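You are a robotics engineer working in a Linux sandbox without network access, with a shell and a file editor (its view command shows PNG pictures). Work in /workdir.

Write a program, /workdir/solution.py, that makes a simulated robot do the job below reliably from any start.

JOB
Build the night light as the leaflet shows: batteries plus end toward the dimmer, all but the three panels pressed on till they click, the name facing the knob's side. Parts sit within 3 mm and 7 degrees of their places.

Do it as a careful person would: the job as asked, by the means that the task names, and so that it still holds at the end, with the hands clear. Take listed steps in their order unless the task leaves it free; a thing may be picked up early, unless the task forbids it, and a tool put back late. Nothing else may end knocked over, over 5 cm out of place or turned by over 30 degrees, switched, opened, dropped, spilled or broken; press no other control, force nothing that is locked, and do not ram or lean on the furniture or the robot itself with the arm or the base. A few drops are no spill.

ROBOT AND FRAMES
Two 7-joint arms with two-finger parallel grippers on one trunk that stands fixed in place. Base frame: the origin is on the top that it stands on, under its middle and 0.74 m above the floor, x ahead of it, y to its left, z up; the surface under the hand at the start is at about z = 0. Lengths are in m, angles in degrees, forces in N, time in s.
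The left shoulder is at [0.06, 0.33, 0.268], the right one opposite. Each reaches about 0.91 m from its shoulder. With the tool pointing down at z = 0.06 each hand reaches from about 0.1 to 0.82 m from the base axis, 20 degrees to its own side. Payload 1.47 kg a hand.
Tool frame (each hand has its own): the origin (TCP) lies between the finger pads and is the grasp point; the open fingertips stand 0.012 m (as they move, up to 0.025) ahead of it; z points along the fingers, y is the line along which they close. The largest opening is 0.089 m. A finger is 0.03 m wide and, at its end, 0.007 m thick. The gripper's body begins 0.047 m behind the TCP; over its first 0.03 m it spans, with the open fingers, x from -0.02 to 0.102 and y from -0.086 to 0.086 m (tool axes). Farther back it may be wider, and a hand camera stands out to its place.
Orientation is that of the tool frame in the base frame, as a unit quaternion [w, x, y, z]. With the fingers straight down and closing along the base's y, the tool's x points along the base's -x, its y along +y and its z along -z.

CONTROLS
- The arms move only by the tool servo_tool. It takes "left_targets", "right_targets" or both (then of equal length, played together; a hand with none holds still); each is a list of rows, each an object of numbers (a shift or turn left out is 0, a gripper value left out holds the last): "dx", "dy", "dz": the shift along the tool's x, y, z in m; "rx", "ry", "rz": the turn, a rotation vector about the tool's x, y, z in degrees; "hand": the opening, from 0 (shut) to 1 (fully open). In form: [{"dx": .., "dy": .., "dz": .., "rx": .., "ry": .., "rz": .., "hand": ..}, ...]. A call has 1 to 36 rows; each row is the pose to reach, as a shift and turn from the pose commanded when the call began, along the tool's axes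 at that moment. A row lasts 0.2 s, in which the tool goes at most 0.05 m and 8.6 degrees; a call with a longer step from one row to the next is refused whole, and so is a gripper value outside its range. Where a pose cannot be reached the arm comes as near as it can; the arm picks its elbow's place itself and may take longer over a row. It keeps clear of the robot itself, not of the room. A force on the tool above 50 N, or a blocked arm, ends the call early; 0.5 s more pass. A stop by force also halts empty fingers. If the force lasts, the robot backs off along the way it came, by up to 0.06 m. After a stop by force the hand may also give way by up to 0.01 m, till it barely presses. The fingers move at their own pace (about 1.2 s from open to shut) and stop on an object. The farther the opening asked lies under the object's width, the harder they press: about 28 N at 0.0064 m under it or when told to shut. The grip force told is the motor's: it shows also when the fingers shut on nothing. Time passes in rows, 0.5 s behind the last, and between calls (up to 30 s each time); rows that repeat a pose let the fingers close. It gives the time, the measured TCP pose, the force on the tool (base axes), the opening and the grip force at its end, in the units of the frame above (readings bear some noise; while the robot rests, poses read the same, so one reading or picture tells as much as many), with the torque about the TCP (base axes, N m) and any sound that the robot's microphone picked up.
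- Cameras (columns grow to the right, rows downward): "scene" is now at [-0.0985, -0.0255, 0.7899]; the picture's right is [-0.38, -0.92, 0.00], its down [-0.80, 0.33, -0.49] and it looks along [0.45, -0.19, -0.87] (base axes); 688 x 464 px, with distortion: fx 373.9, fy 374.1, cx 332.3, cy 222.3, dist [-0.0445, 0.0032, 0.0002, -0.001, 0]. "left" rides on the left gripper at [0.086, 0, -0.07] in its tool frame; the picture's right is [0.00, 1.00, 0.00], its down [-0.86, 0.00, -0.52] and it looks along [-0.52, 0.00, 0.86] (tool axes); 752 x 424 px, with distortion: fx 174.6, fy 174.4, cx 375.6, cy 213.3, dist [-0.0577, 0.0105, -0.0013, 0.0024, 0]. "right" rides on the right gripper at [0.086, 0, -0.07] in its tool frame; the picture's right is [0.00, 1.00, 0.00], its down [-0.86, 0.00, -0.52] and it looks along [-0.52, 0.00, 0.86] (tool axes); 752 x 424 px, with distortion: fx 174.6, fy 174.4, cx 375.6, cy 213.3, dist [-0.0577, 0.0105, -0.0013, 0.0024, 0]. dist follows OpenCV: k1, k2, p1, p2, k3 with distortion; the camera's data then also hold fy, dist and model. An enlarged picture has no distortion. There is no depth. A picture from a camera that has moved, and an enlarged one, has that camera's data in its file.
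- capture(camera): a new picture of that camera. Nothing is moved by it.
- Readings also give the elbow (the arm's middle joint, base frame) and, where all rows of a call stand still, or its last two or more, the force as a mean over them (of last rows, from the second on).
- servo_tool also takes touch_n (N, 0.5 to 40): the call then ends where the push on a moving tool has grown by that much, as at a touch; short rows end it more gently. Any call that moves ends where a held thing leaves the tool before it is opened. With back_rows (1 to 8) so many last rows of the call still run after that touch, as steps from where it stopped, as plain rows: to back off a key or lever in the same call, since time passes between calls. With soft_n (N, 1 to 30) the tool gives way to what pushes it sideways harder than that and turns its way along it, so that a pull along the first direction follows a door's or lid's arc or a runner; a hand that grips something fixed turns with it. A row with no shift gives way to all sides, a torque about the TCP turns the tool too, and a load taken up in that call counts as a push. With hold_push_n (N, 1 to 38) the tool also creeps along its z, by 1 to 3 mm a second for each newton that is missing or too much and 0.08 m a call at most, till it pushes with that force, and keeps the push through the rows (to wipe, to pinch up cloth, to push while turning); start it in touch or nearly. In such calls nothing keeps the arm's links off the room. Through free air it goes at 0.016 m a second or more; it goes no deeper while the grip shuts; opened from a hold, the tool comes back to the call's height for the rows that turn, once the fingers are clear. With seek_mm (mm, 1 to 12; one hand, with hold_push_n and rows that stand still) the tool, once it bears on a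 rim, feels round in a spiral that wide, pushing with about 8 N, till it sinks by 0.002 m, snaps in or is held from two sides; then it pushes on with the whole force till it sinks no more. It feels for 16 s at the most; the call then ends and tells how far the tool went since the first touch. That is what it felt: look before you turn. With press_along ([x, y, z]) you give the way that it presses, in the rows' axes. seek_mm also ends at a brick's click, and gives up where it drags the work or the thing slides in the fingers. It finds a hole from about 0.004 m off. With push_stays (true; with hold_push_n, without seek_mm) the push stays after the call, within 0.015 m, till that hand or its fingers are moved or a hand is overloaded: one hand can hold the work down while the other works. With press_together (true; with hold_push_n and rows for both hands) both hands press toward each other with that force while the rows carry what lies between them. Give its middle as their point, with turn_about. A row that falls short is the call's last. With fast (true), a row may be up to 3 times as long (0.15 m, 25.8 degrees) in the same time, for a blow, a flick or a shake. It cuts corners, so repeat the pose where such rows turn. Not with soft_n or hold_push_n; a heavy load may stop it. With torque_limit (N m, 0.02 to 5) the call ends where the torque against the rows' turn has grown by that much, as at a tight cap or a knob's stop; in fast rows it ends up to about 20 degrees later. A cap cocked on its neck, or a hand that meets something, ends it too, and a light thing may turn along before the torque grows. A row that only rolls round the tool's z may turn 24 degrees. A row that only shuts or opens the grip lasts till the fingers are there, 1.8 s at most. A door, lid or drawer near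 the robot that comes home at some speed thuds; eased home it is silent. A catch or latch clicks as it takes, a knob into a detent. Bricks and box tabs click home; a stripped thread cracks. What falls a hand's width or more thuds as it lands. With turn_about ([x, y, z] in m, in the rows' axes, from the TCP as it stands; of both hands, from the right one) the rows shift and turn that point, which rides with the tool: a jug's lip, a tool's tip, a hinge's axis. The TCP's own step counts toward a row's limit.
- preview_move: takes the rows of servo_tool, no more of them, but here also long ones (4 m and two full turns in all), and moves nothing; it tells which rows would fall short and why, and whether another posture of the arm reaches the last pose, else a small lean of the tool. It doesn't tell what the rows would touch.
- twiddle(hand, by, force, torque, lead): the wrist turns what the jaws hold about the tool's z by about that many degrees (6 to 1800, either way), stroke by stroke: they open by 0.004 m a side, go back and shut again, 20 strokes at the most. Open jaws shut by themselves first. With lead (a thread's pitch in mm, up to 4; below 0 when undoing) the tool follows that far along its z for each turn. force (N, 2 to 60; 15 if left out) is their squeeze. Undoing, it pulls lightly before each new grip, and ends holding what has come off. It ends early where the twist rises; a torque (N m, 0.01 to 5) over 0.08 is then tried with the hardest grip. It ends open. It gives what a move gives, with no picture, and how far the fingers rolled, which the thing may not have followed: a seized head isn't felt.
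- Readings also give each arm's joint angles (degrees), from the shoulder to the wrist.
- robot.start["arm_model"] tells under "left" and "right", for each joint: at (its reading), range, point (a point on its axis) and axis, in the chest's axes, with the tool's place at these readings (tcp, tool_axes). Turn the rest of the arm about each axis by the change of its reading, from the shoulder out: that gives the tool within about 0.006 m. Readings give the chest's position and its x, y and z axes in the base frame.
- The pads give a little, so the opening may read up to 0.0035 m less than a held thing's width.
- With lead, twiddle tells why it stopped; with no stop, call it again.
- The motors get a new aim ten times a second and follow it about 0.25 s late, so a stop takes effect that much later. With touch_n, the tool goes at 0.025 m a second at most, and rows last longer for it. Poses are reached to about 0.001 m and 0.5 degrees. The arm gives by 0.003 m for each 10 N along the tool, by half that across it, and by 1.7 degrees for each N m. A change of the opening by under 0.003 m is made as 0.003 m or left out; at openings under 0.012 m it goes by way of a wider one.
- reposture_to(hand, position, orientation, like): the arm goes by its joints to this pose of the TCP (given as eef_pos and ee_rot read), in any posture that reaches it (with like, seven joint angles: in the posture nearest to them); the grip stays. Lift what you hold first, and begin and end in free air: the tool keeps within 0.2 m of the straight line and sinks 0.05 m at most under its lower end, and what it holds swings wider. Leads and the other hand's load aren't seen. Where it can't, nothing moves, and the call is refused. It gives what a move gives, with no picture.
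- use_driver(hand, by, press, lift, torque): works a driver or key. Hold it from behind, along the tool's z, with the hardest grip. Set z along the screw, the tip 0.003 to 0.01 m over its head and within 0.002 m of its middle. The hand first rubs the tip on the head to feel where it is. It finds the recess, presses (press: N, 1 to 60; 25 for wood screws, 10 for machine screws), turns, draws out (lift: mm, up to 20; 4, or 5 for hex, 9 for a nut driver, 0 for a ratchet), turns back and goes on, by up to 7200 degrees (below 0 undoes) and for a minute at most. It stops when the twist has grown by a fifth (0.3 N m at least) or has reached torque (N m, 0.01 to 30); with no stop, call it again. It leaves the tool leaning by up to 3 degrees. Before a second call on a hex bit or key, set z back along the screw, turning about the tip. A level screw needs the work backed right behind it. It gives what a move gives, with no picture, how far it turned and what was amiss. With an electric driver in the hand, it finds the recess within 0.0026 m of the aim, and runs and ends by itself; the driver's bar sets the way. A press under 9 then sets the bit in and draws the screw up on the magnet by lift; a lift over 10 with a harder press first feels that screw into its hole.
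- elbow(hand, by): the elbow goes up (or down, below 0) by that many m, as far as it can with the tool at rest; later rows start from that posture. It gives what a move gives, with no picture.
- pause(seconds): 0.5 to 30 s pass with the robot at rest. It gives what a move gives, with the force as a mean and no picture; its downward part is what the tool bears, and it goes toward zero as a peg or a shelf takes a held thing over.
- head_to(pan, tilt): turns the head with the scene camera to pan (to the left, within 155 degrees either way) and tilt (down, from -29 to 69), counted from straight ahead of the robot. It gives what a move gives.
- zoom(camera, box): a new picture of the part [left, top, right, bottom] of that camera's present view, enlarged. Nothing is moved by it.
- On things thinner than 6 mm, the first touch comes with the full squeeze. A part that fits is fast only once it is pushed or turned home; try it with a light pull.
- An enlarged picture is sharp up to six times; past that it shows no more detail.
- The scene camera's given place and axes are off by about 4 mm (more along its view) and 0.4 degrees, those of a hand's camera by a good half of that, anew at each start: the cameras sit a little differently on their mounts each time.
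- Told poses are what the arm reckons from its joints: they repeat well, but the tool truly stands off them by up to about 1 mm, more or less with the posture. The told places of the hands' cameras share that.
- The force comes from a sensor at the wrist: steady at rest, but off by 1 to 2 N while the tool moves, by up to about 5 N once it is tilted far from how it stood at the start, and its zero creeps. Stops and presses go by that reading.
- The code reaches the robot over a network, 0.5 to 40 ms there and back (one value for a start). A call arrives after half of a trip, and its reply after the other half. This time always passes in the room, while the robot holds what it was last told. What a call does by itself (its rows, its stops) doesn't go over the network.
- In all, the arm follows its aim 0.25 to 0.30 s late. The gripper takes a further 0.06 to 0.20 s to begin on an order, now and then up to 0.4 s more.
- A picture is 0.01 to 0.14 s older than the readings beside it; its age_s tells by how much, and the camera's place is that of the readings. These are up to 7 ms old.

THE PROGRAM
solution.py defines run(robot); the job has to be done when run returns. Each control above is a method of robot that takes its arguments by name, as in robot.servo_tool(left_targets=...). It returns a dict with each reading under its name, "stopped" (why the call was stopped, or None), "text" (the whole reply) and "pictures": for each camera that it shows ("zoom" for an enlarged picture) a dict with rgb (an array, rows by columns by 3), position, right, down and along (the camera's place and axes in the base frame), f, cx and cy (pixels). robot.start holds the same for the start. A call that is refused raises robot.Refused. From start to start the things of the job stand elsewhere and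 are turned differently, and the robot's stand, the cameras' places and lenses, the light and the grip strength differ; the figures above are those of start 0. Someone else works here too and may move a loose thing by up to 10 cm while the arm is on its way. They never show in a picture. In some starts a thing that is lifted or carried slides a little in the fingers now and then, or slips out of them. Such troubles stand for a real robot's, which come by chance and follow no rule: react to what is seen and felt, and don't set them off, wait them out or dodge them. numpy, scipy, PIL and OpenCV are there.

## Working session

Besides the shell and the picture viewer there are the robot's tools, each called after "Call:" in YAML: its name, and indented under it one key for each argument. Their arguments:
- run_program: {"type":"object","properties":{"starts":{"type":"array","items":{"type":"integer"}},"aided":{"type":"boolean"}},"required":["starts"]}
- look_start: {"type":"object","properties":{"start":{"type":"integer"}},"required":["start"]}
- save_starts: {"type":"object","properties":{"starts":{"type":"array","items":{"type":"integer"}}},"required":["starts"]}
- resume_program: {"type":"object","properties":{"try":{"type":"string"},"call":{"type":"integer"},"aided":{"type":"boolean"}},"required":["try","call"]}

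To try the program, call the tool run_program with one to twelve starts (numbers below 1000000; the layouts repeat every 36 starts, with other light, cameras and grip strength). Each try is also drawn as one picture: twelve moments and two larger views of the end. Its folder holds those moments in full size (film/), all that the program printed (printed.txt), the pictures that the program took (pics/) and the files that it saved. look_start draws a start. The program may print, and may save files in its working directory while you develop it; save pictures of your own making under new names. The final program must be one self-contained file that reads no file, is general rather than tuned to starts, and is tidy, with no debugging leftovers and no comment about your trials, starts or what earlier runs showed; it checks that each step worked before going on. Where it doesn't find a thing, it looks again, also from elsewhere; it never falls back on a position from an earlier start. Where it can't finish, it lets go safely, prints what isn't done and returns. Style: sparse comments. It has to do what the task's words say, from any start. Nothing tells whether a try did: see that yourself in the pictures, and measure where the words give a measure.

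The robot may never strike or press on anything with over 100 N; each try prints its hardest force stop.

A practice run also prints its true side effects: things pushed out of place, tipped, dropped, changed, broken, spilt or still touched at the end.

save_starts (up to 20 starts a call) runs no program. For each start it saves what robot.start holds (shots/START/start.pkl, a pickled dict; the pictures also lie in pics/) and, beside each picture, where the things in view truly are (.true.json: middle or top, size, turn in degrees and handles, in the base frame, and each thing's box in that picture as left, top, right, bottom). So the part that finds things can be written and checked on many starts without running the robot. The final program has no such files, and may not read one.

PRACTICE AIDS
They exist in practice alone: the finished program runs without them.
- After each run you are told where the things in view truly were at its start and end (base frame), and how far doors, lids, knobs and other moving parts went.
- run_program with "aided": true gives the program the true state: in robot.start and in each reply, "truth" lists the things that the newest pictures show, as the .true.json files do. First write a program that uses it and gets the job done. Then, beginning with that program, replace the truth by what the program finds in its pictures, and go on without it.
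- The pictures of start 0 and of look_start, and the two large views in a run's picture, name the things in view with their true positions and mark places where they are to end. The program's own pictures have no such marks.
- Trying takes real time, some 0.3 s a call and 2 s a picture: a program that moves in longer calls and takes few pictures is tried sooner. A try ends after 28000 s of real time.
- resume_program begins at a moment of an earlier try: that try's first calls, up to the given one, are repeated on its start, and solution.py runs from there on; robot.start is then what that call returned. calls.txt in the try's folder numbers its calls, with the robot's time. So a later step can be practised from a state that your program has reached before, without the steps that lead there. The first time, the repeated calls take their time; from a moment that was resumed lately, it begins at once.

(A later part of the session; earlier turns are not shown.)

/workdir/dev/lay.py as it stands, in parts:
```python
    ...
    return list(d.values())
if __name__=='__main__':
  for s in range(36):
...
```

View /workdir/pics/lay0.png

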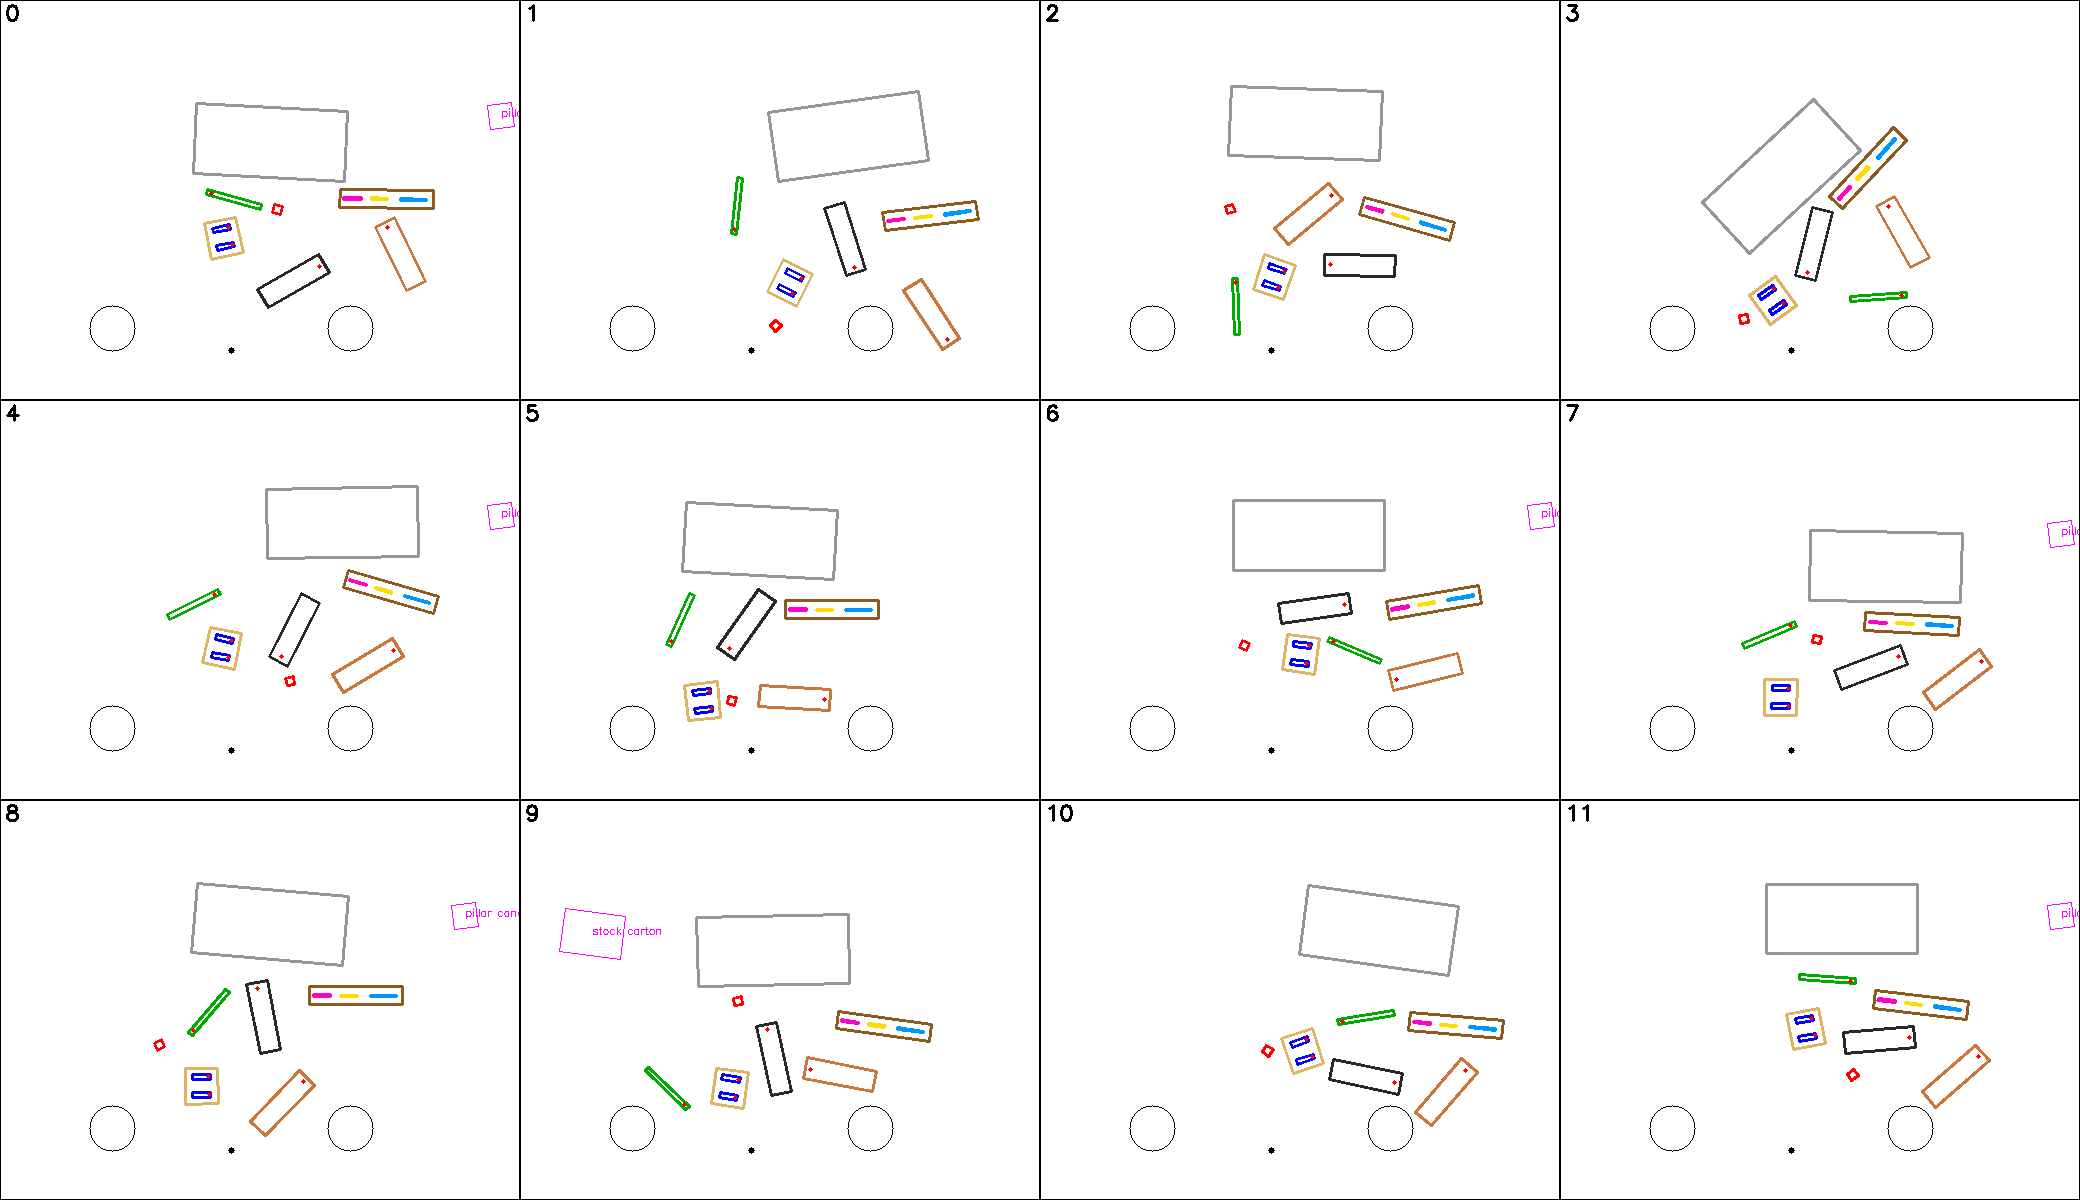

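View /workdir/pics/lay1.png

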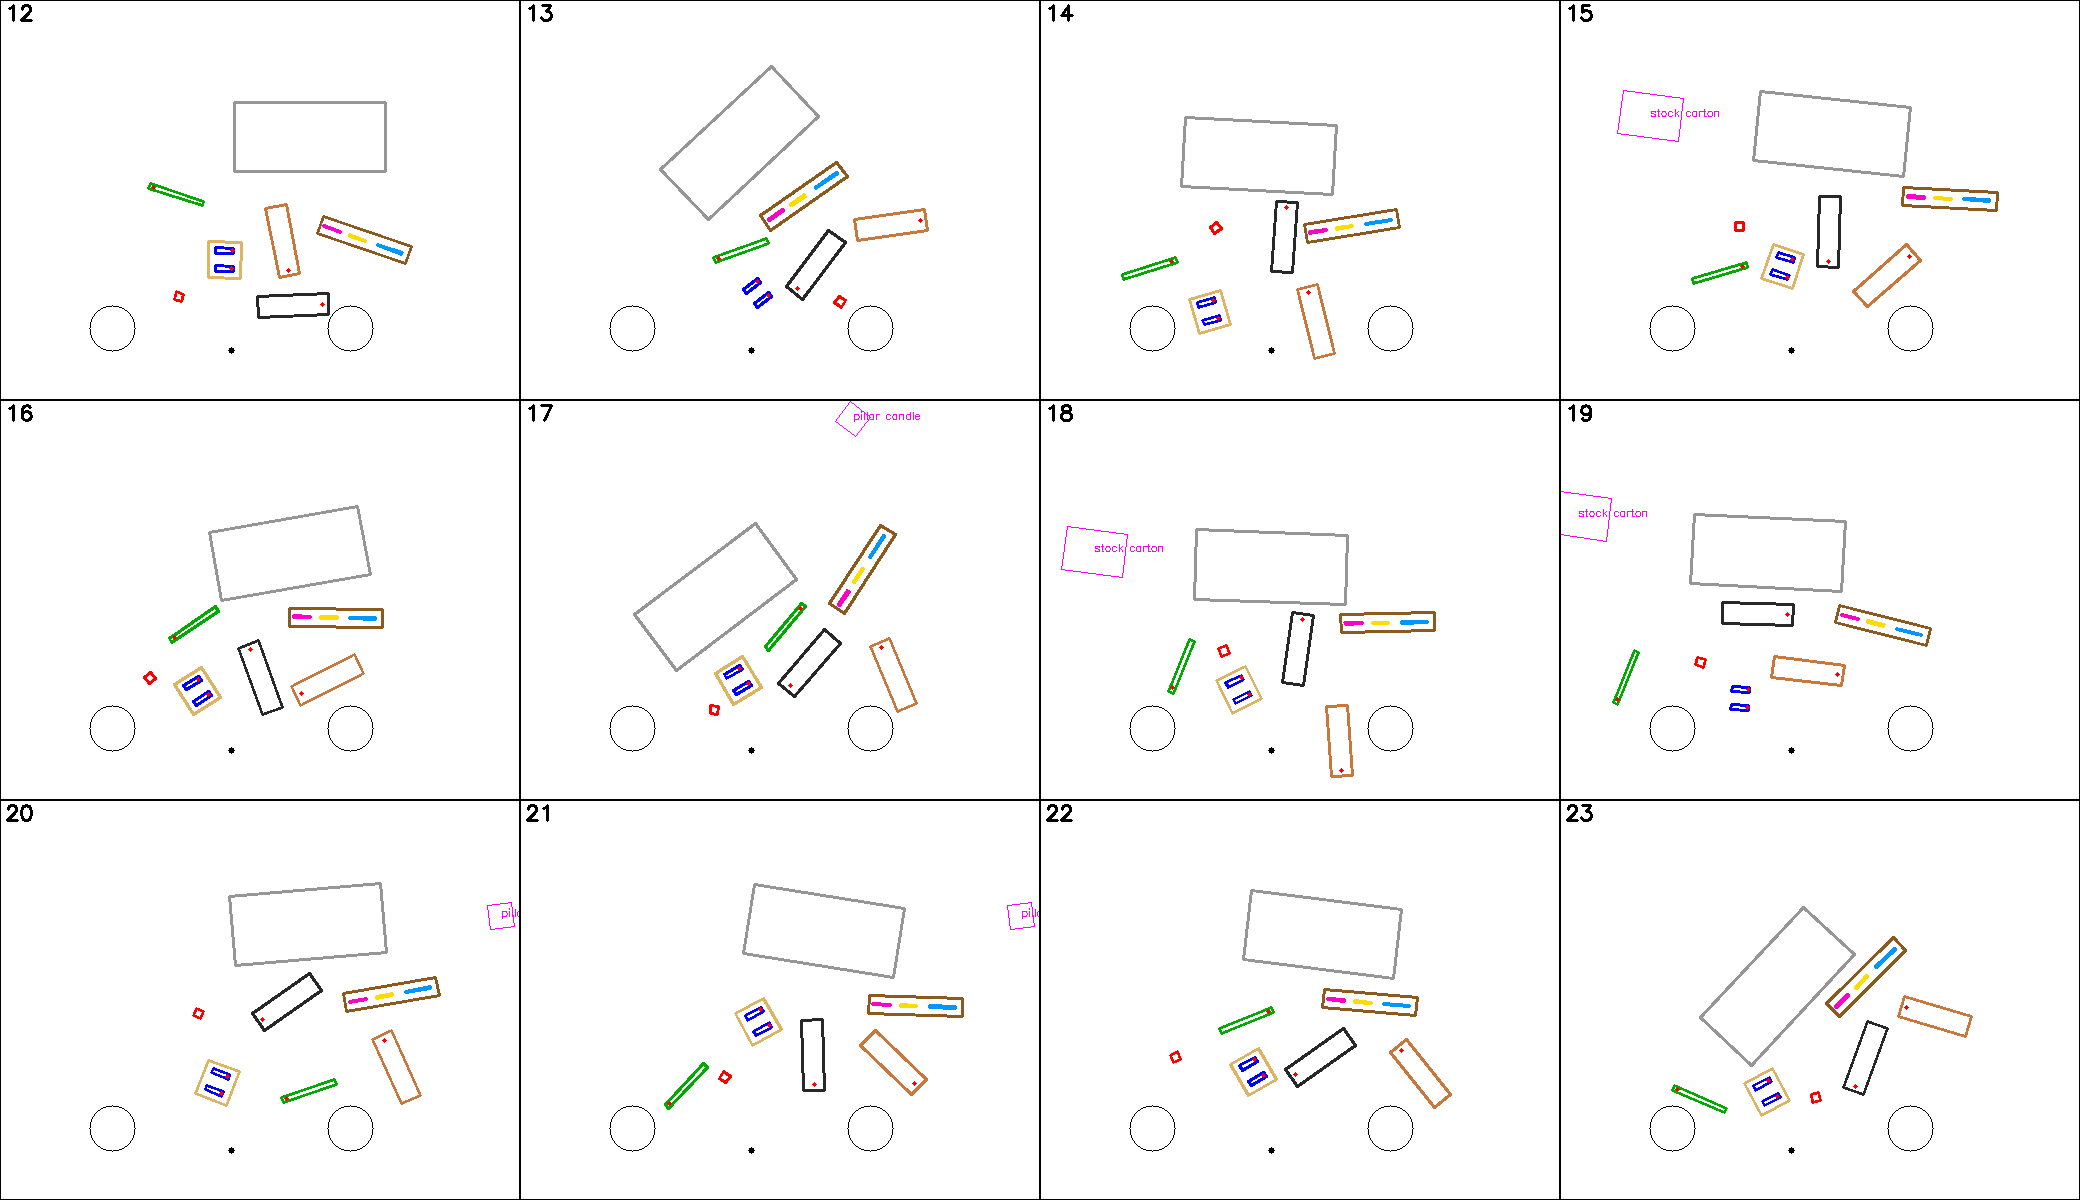

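View /workdir/pics/lay2.png

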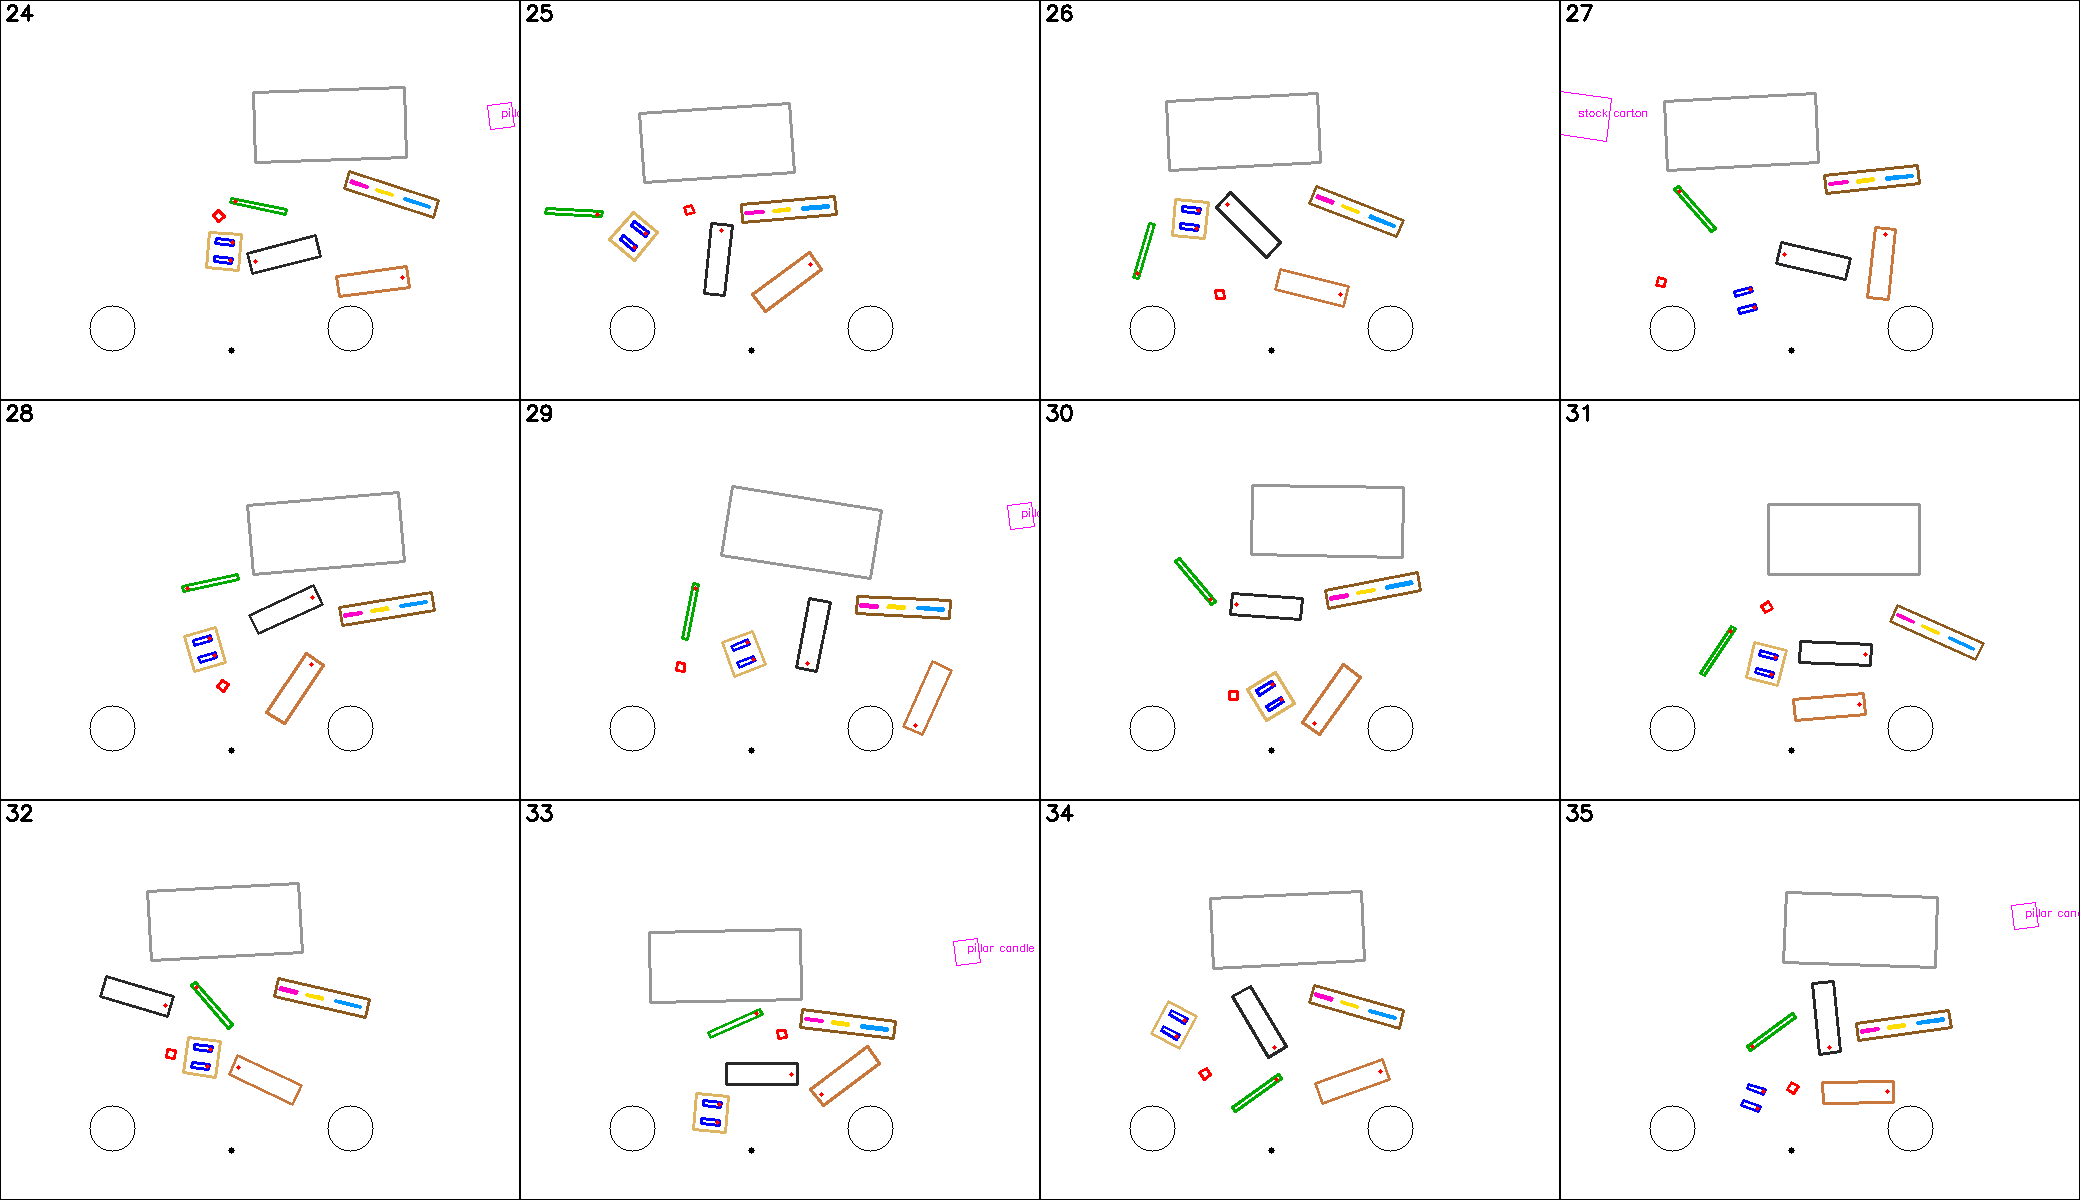

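```bash
cd /workdir; cat > dev/lib0.py <<'E'
import numpy as np, cv2, pickle, os
from scipy.spatial.transform import Rotation as Rot

def quat_R(q):
    return Rot.from_quat([q[1], q[2], q[3], q[0]]).as_matrix()
def R_quat(R):
    x, y, z, w = Rot.from_matrix(R).as_quat()
    return [float(w), float(x), float(y), float(z)]
DOWN = np.diag([-1., 1., -1.])
def Rz(a): return Rot.from_euler('z', a, degrees=True).as_matrix()
def down(yaw=0., pitch=0.):
    return Rz(yaw) @ DOWN @ Rot.from_euler('y', pitch, degrees=True).as_matrix()

class B:
    def __init__(s, robot):
        s.r = robot; s.last = robot.start; s.n = 0
    def pose(s, h):
        return np.array(s.last[h + '_eef_pos']), quat_R(s.last[h + '_ee_rot'])
    def rows(s, h, p, R, hand=None, step=0.045, astep=8., minrows=1):
        p0, R0 = s.pose(h)
        d = R0.T @ (np.array(p) - p0); w = Rot.from_matrix(R0.T @ R).as_rotvec(degrees=True)
        n = int(max(minrows, np.ceil(np.linalg.norm(d) / step), np.ceil(np.linalg.norm(w) / astep)))
        out = []
        for i in range(1, n + 1):
            r = dict(zip(('dx', 'dy', 'dz', 'rx', 'ry', 'rz'), map(float, np.r_[d, w] * i / n)))
            if hand is not None: r['hand'] = hand
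            out.append(r)
        return out
    def go(s, h, p, R, hand=None, step=0.045, astep=8., minrows=1, **kw):
        rows = s.rows(h, p, R, hand, step, astep, minrows)
        s.last = s.r.servo_tool(**{h + '_targets': rows[:36]}, **kw)
        s.show(h)
        return s.last
    def show(s, h):
        L = s.last
        print(f"t={L['time']:.1f} {h} pos", L[h + '_eef_pos'], 'F', L[h + '_ft_force'], 'M', L[h + '_moment'], 'op', L[h + '_opening'], L[h + '_grip_force'], 'stopped', L['stopped'], [l for l in L['text'].split('\n') if 'sound' in l or 'heard' in l or 'click' in l])
    def save(s, name, pic):
        pickle.dump(pic, open(name + '.pkl', 'wb'))
        cv2.imwrite(name + '.png', pic['rgb'][:, :, ::-1])
    def cap(s, cam, name):
        r = s.r.capture(camera=cam); s.save(name, r['pictures'][cam]); return r
    def zoom(s, cam, box, name):
        r = s.r.zoom(camera=cam, box=[int(b) for b in box]); s.save(name, r['pictures']['zoom']); return r
def proj(pic, P):
    d = np.asarray(P) - pic['position']
    z = d @ pic['along']; x = d @ pic['right'] / z; y = d @ pic['down'] / z
    if 'dist' in pic:
        k1, k2, p1, p2, k3 = pic['dist']; r2 = x * x + y * y; k = 1 + k1 * r2 + k2 * r2 ** 2 + k3 * r2 ** 3
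        x, y = x * k + 2 * p1 * x * y + p2 * (r2 + 2 * x * x), y * k + p1 * (r2 + 2 * y * y) + 2 * p2 * x * y
    return np.stack([pic['f'] * x + pic['cx'], pic.get('fy', pic['f']) * y + pic['cy']], -1)
E
cat dev/lib0.py > solution.py; cat >> solution.py <<'E'

def run(robot):
    b = B(robot)
    print(os.getcwd(), os.listdir('.'))
    print(robot.start.keys())
    r = b.go('left', [0.33, 0.33, 0.33], down(0))
    print(r['text']); print(r.keys(), r['pictures'].keys())
    r = b.go('right', [0.25, -0.62, 0.3], down(0))
    r = robot.head_to(pan=-10, tilt=50)
    print(r['text']); print(r['pictures'].keys())
    r = b.cap('scene', 'scene1')
    print(r['text'])
    pic = r['pictures']['scene']
    u = proj(pic, [0.576, -0.109, 0.133])
    r = b.zoom('scene', [u[0]-110, u[1]-85, u[0]+110, u[1]+85], 'leaf')
    print(r['text']); print({k: (v if k != 'rgb' else v.shape) for k, v in r['pictures']['zoom'].items()})
    for i,(dx, dy) in enumerate([(-55,-35),(55,-35),(-55,35),(55,35)]):
        b.zoom('scene', [u[0]+dx-60, u[1]+dy-45, u[0]+dx+60, u[1]+dy+45], f'leaf{i}')
    for n, P in dict(base=[0.192, -0.173, 0.02], cover=[0.266, -0.471, 0.018], board=[0.311, 0.021, 0.005], strip=[0.418, -0.008, 0.007], knob=[0.39, -0.129, 0.009], stand=[0.419, -0.432, 0.05]).items():
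        u = proj(pic, P)
        try: b.zoom('scene', [u[0]-57, u[1]-45, u[0]+57, u[1]+45], n)
        except robot.Refused as e: print(n, e)
E
```

```text
(no output)
```

Call:
run_program:
  starts: [0]

```text
start 0: the program ran to its end; ended at 7 s after 15 calls; force stops 0; side effects: none; picture: runs/004_start0/film.png
truly, at the start (base frame, m): night light base middle [0.192, -0.173, 0.026], turned -60.0 degrees; yellow moon panel middle [0.42, -0.412, 0.046], turned -91.0 degrees; blue name panel middle [0.418, -0.507, 0.06], turned -91.0 degrees; pink star panel middle [0.421, -0.337, 0.046], turned -91.0 degrees; battery middle [0.288, 0.016, 0.013], turned -78.0 degrees; battery middle [0.337, 0.027, 0.013], turned -78.0 degrees; white light strip middle [0.418, -0.008, 0.007], turned 75.0 degrees; wooden cover middle [0.266, -0.471, 0.018], turned 26.0 degrees; dimmer knob middle [0.39, -0.129, 0.009], turned 76.0 degrees; panel stand middle [0.419, -0.432, 0.009], turned -91.0 degrees; leaflet middle [0.576, -0.109, 0.133], turned -93.0 degrees; battery board middle [0.311, 0.021, 0.005], turned -78.0 degrees; pillar candle middle [0.65, -0.75, 0.055], turned -83.0 degrees
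truly, at the end (base frame, m): night light base middle [0.192, -0.173, 0.026], turned -60.0 degrees; yellow moon panel middle [0.42, -0.412, 0.046], turned -91.0 degrees; blue name panel middle [0.418, -0.507, 0.06], turned -91.0 degrees; pink star panel middle [0.421, -0.337, 0.046], turned -91.0 degrees; battery middle [0.288, 0.016, 0.013], turned -78.0 degrees; battery middle [0.337, 0.027, 0.013], turned -78.0 degrees; white light strip middle [0.418, -0.008, 0.007], turned 75.0 degrees; wooden cover middle [0.266, -0.471, 0.018], turned 26.0 degrees; dimmer knob middle [0.39, -0.129, 0.009], turned 76.0 degrees; panel stand middle [0.419, -0.432, 0.009], turned -91.0 degrees; stock carton middle [0.65, 0.39, 0.04], turned -97.0 degrees; battery board middle [0.311, 0.021, 0.005], turned -78.0 degrees
del'])
t=3.2 left pos [0.33, 0.3286, 0.3302] F [-0.1, 0.2, -0.2] M [-0.03, -0.02, 0.01] op 0.0888 0.1 stopped None []
time: 3.2
left_eef_pos: [0.33, 0.3286, 0.3302]
left_ee_rot: [0.0, 0.0, 1.0, 0.001]
left_ft_force: [-0.1, 0.2, -0.2]
left_moment: [-0.03, -0.02, 0.01]
left_opening: 0.0888
left_grip_force: 0.1
left_joint angles: [28.5, -44.1, -18.3, 134.6, -12.8, 88.1, -164.5]
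left_elbow: [-0.0799, 0.4251, 0.5129]
right_eef_pos: [0.4042, -0.523, 0.3042]
right_ee_rot: [0.0, 0.0, 1.0, 0.0]
right_ft_force: [0.2, 0.2, -0.2]
right_moment: [-0.03, 0.02, 0.0]
right_opening: 0.0888
right_grip_force: 0.2
right_joint angles: [-68.7, -20.3, 33.5, 121.0, 11.4, 76.4, 140.5]
right_elbow: [0.0649, -0.2631, 0.5579]
left joints allow a turn about the tool's z of: [90.0, -360.0]
chest position: [0.0, 0.0001, 0.2679]
chest axes: [[1.0, 0.0, 0.0], [0.0, 1.0, 0.0], [0.0, 0.0, 1.0]]
head pan, tilt: [-22.6, 60.5]
dict_keys(['stopped', 'text', 'time', 'left_eef_pos', 'left_ee_rot', 'left_ft_force', 'left_moment', 'left_opening', 'left_grip_force', 'left_joint angles', 'left_elbow', 'right_eef_pos', 'right_ee_rot', 'right_ft_force', 'right_moment', 'right_opening', 'right_grip_force', 'right_joint angles', 'right_elbow', "left joints allow a turn about the tool's z of", 'chest position', 'chest axes', 'head pan, tilt', 'pictures']) dict_keys([])
t=4.9 right pos [0.2493, -0.62, 0.3005] F [-0.1, 0.1, -0.1] M [-0.02, -0.01, 0.0] op 0.0888 0.1 stopped None []
time: 6.1
left_eef_pos: [0.3301, 0.3286, 0.3303]
left_ee_rot: [0.0, 0.0, 1.0, 0.001]
left_ft_force: [-0.1, 0.0, -0.1]
left_moment: [-0.01, -0.02, 0.01]
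left_opening: 0.0888
left_grip_force: 0.2
left_joint angles: [28.5, -44.1, -18.3, 134.6, -12.7, 88.1, -164.5]
left_elbow: [-0.0799, 0.4251, 0.5129]
right_eef_pos: [0.2497, -0.62, 0.3005]
right_ee_rot: [0.0, 0.0, 1.0, 0.0]
right_ft_force: [-0.3, 0.1, -0.1]
right_moment: [-0.01, -0.04, 0.0]
right_opening: 0.0888
right_grip_force: 0.0
right_joint angles: [-73.9, -26.8, 13.9, 129.7, 6.4, 76.5, 117.0]
right_elbow: [0.0478, -0.2432, 0.5531]
chest position: [0.0, 0.0001, 0.2679]
chest axes: [[1.0, 0.0, 0.0], [0.0, 1.0, 0.0], [0.0, 0.0, 1.0]]
head pan, tilt: [-9.9, 50.0]
dict_keys([])
taken
2.68 times; it has an f, cx and cy of its own
{'position': array([-0.0834, -0.0133,  0.8031]), 'right': array([-0.1722, -0.9851,  0.    ]), 'down': array([-0.7549,  0.132 , -0.6424]), 'along': array([ 0.6328, -0.1106, -0.7664]), 'f': 1001.7, 'cx': 366.2, 'cy': 316.7, 'age_s': 0.05, 'rgb': (459, 688, 3)}
```

```bash
cd /workdir; ls -R runs/004_start0; head -c 1500 runs/004_start0/printed.txt; cat runs/004_start0/calls.txt
```

```text
runs/004_start0:
base.pkl
base.png
board.pkl
board.png
calls.txt
cover.pkl
cover.png
film
film.png
knob.pkl
knob.png
leaf.pkl
leaf.png
leaf0.pkl
leaf0.png
leaf1.pkl
leaf1.png
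leaf2.pkl
leaf2.png
leaf3.pkl
leaf3.png
pics
printed.txt
scene1.pkl
scene1.png
solution.py
stand.pkl
stand.png
strip.pkl
strip.png

runs/004_start0/film:
00_0s.png
01_0s.png
02_6s.png
03_6s.png
04_6s.png
05_6s.png
06_6s.png
07_6s.png
08_6s.png
09_6s.png
10_7s.png
11_7s.png

runs/004_start0/pics:
000_left.json
000_left.png
000_right.json
000_right.png
000_scene.json
000_scene.png
005_scene.json
005_scene.png
006_zoom.json
006_zoom.png
007_zoom.json
007_zoom.png
008_zoom.json
008_zoom.png
009_zoom.json
009_zoom.png
010_zoom.json
010_zoom.png
011_zoom.json
011_zoom.png
012_zoom.json
012_zoom.png
013_zoom.json
013_zoom.png
014_zoom.json
014_zoom.png
015_zoom.json
015_zoom.png
016_zoom.json
016_zoom.png
/workdir/runs/004_start0 ['.link', 'solution.py', 'printed.txt', 'pics']
dict_keys(['stopped', 'text', 'time', 'left_eef_pos', 'left_ee_rot', 'left_ft_force', 'left_moment', 'left_opening', 'left_grip_force', 'left_joint angles', 'left_elbow', 'right_eef_pos', 'right_ee_rot', 'right_ft_force', 'right_moment', 'right_opening', 'right_grip_force', 'right_joint angles', 'right_elbow', 'chest position', 'chest axes', 'head pan, tilt', 'pictures', 'arm_model'])
t=3.2 left pos [0.33, 0.3286, 0.3302] F [-0.1, 0.2, -0.2] M [-0.03, -0.02, 0.01] op 0.0888 0.1 stopped None []
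time: 3.2
left_eef_pos: [0.33, 0.3286, 0.3302]
left_ee_rot: [0.0, 0.0, 1.0, 0.001]
left_ft_force: [-0.1, 0.2, -0.2]
left_moment: [-0.03, -0.02, 0.01]
left_opening: 0.0888
left_grip_force: 0.1
left_joint angles: [28.5, -44.1, -18.3, 134.6, -12.8, 88.1, -164.5]
left_elbow: [-0.0799, 0.4251, 0.5129]
right_eef_pos: [0.4042, -0.523, 0.3042]
right_ee_rot: [0.0, 0.0, 1.0, 0.0]
right_ft_force: [0.2, 0.2, -0.2]
right_moment: [-0.03, 0.02, 0.0]
right_opening: 0.0888
right_grip_force: 0.2
right_joint angles: [-68.7, -20.3, 33.5, 121.0, 11.4, 76.4, 140.5]
right_elbow: [0.0649, -0.2631, 0.5579]
left joints allow a turn about the tool's z of: [90.0, -360.0]
chest position: [0.0, 0.0001, 0.2679]
chest axes: [[1.0, 0.0, 0.0], [0.0, 1.0, 0.0], [0.0, 0.0, 1.0]]
head pan, tilt: [-22.6, 60.5]
dict_keys(['stopped', 'text', 'time', 'left_eef_pos', 'left_ee_rot', 'left_ft_force', 'left_moment', 'left_opening', 'left_grip_force', 'left_jo1 3.2 s servo_tool
2 4.9 s servo_tool
3 6.1 s head_to
4 6.1 s capture
5 6.2 s zoom
6 6.2 s zoom
7 6.3 s zoom
8 6.3 s zoom
9 6.4 s zoom
10 6.4 s zoom
11 6.5 s zoom
12 6.5 s zoom
13 6.6 s zoom
14 6.6 s zoom
15 6.7 s zoom
```

View /workdir/runs/004_start0/film.png

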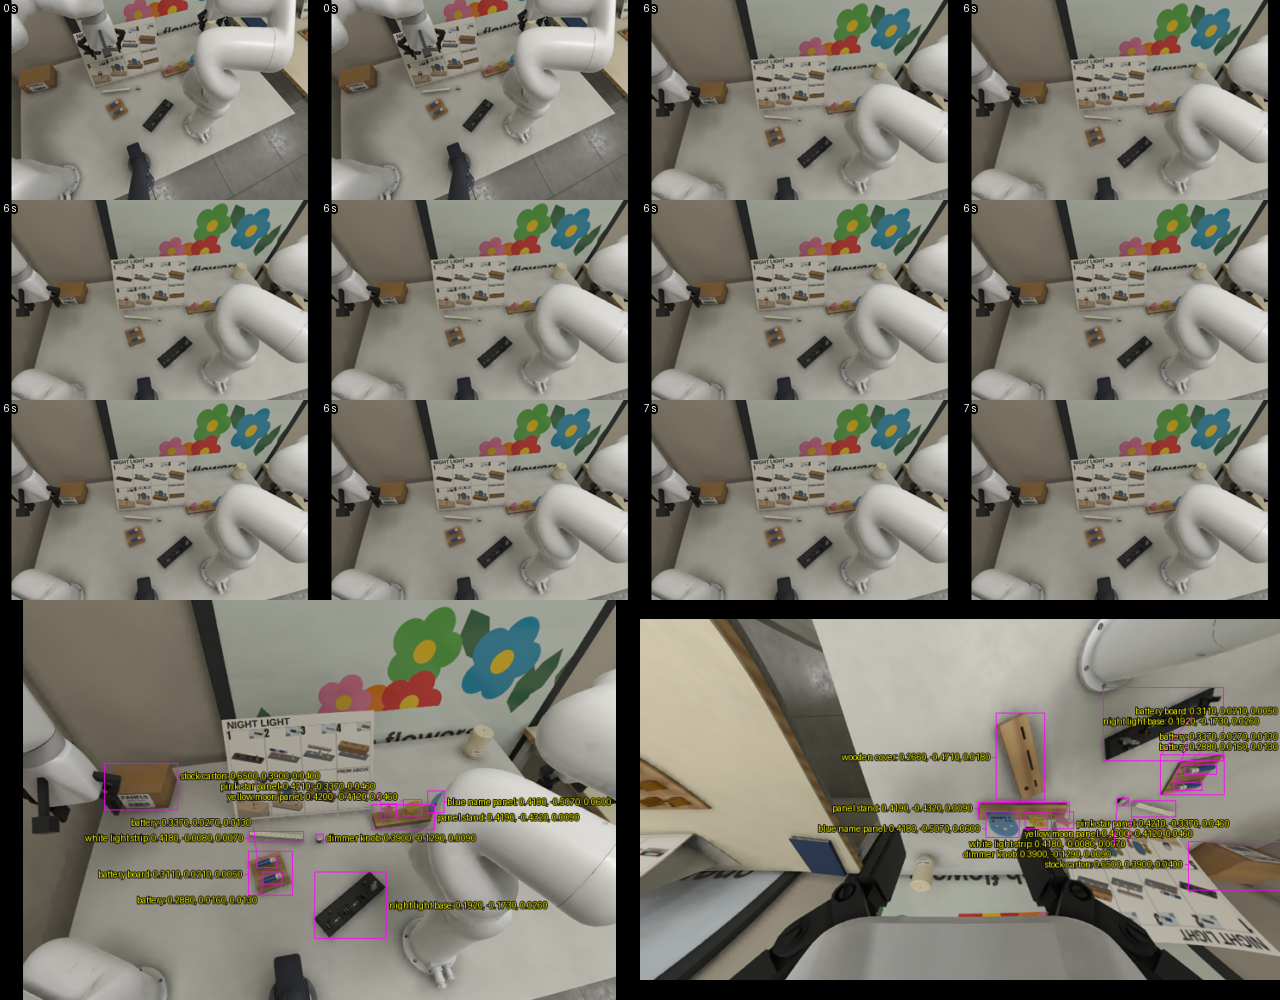

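```bash
cd /workdir; cat > dev/mont.py <<'E'
import sys,cv2,numpy as np
def mont(files,out,cols=2,scale=1.0):
    ims=[cv2.imread(f) if isinstance(f,str) else f for f in files]
    H=max(i.shape[0] for i in ims);W=max(i.shape[1] for i in ims)
    T=[]
    for f,i in zip(files,ims):
        t=np.zeros((H,W,3),np.uint8);t[:i.shape[0],:i.shape[1]]=i
        if scale!=1: t=cv2.resize(t,None,fx=scale,fy=scale,interpolation=cv2.INTER_AREA if scale<1 else cv2.INTER_CUBIC)
        if isinstance(f,str): cv2.putText(t,f.split('/')[-1][:-4],(4,14),0,.45,(0,0,255),1)
        T.append(t)
    while len(T)%cols:T.append(np.zeros_like(T[0]))
    cv2.imwrite(out,np.vstack([np.hstack(T[i:i+cols]) for i in range(0,len(T),cols)]))
if __name__=='__main__':
    mont(sys.argv[4:],sys.argv[1],int(sys.argv[2]),float(sys.argv[3]))
E
cd runs/004_start0; python3 ../../dev/mont.py ../../pics/m.png 2 1.3 leaf0.png leaf1.png leaf2.png leaf3.png;  python3 ../../dev/mont.py ../../pics/m2.png 3 1 base.png board.png strip.png knob.png stand.png leaf.png
```

```text
(no output)
```

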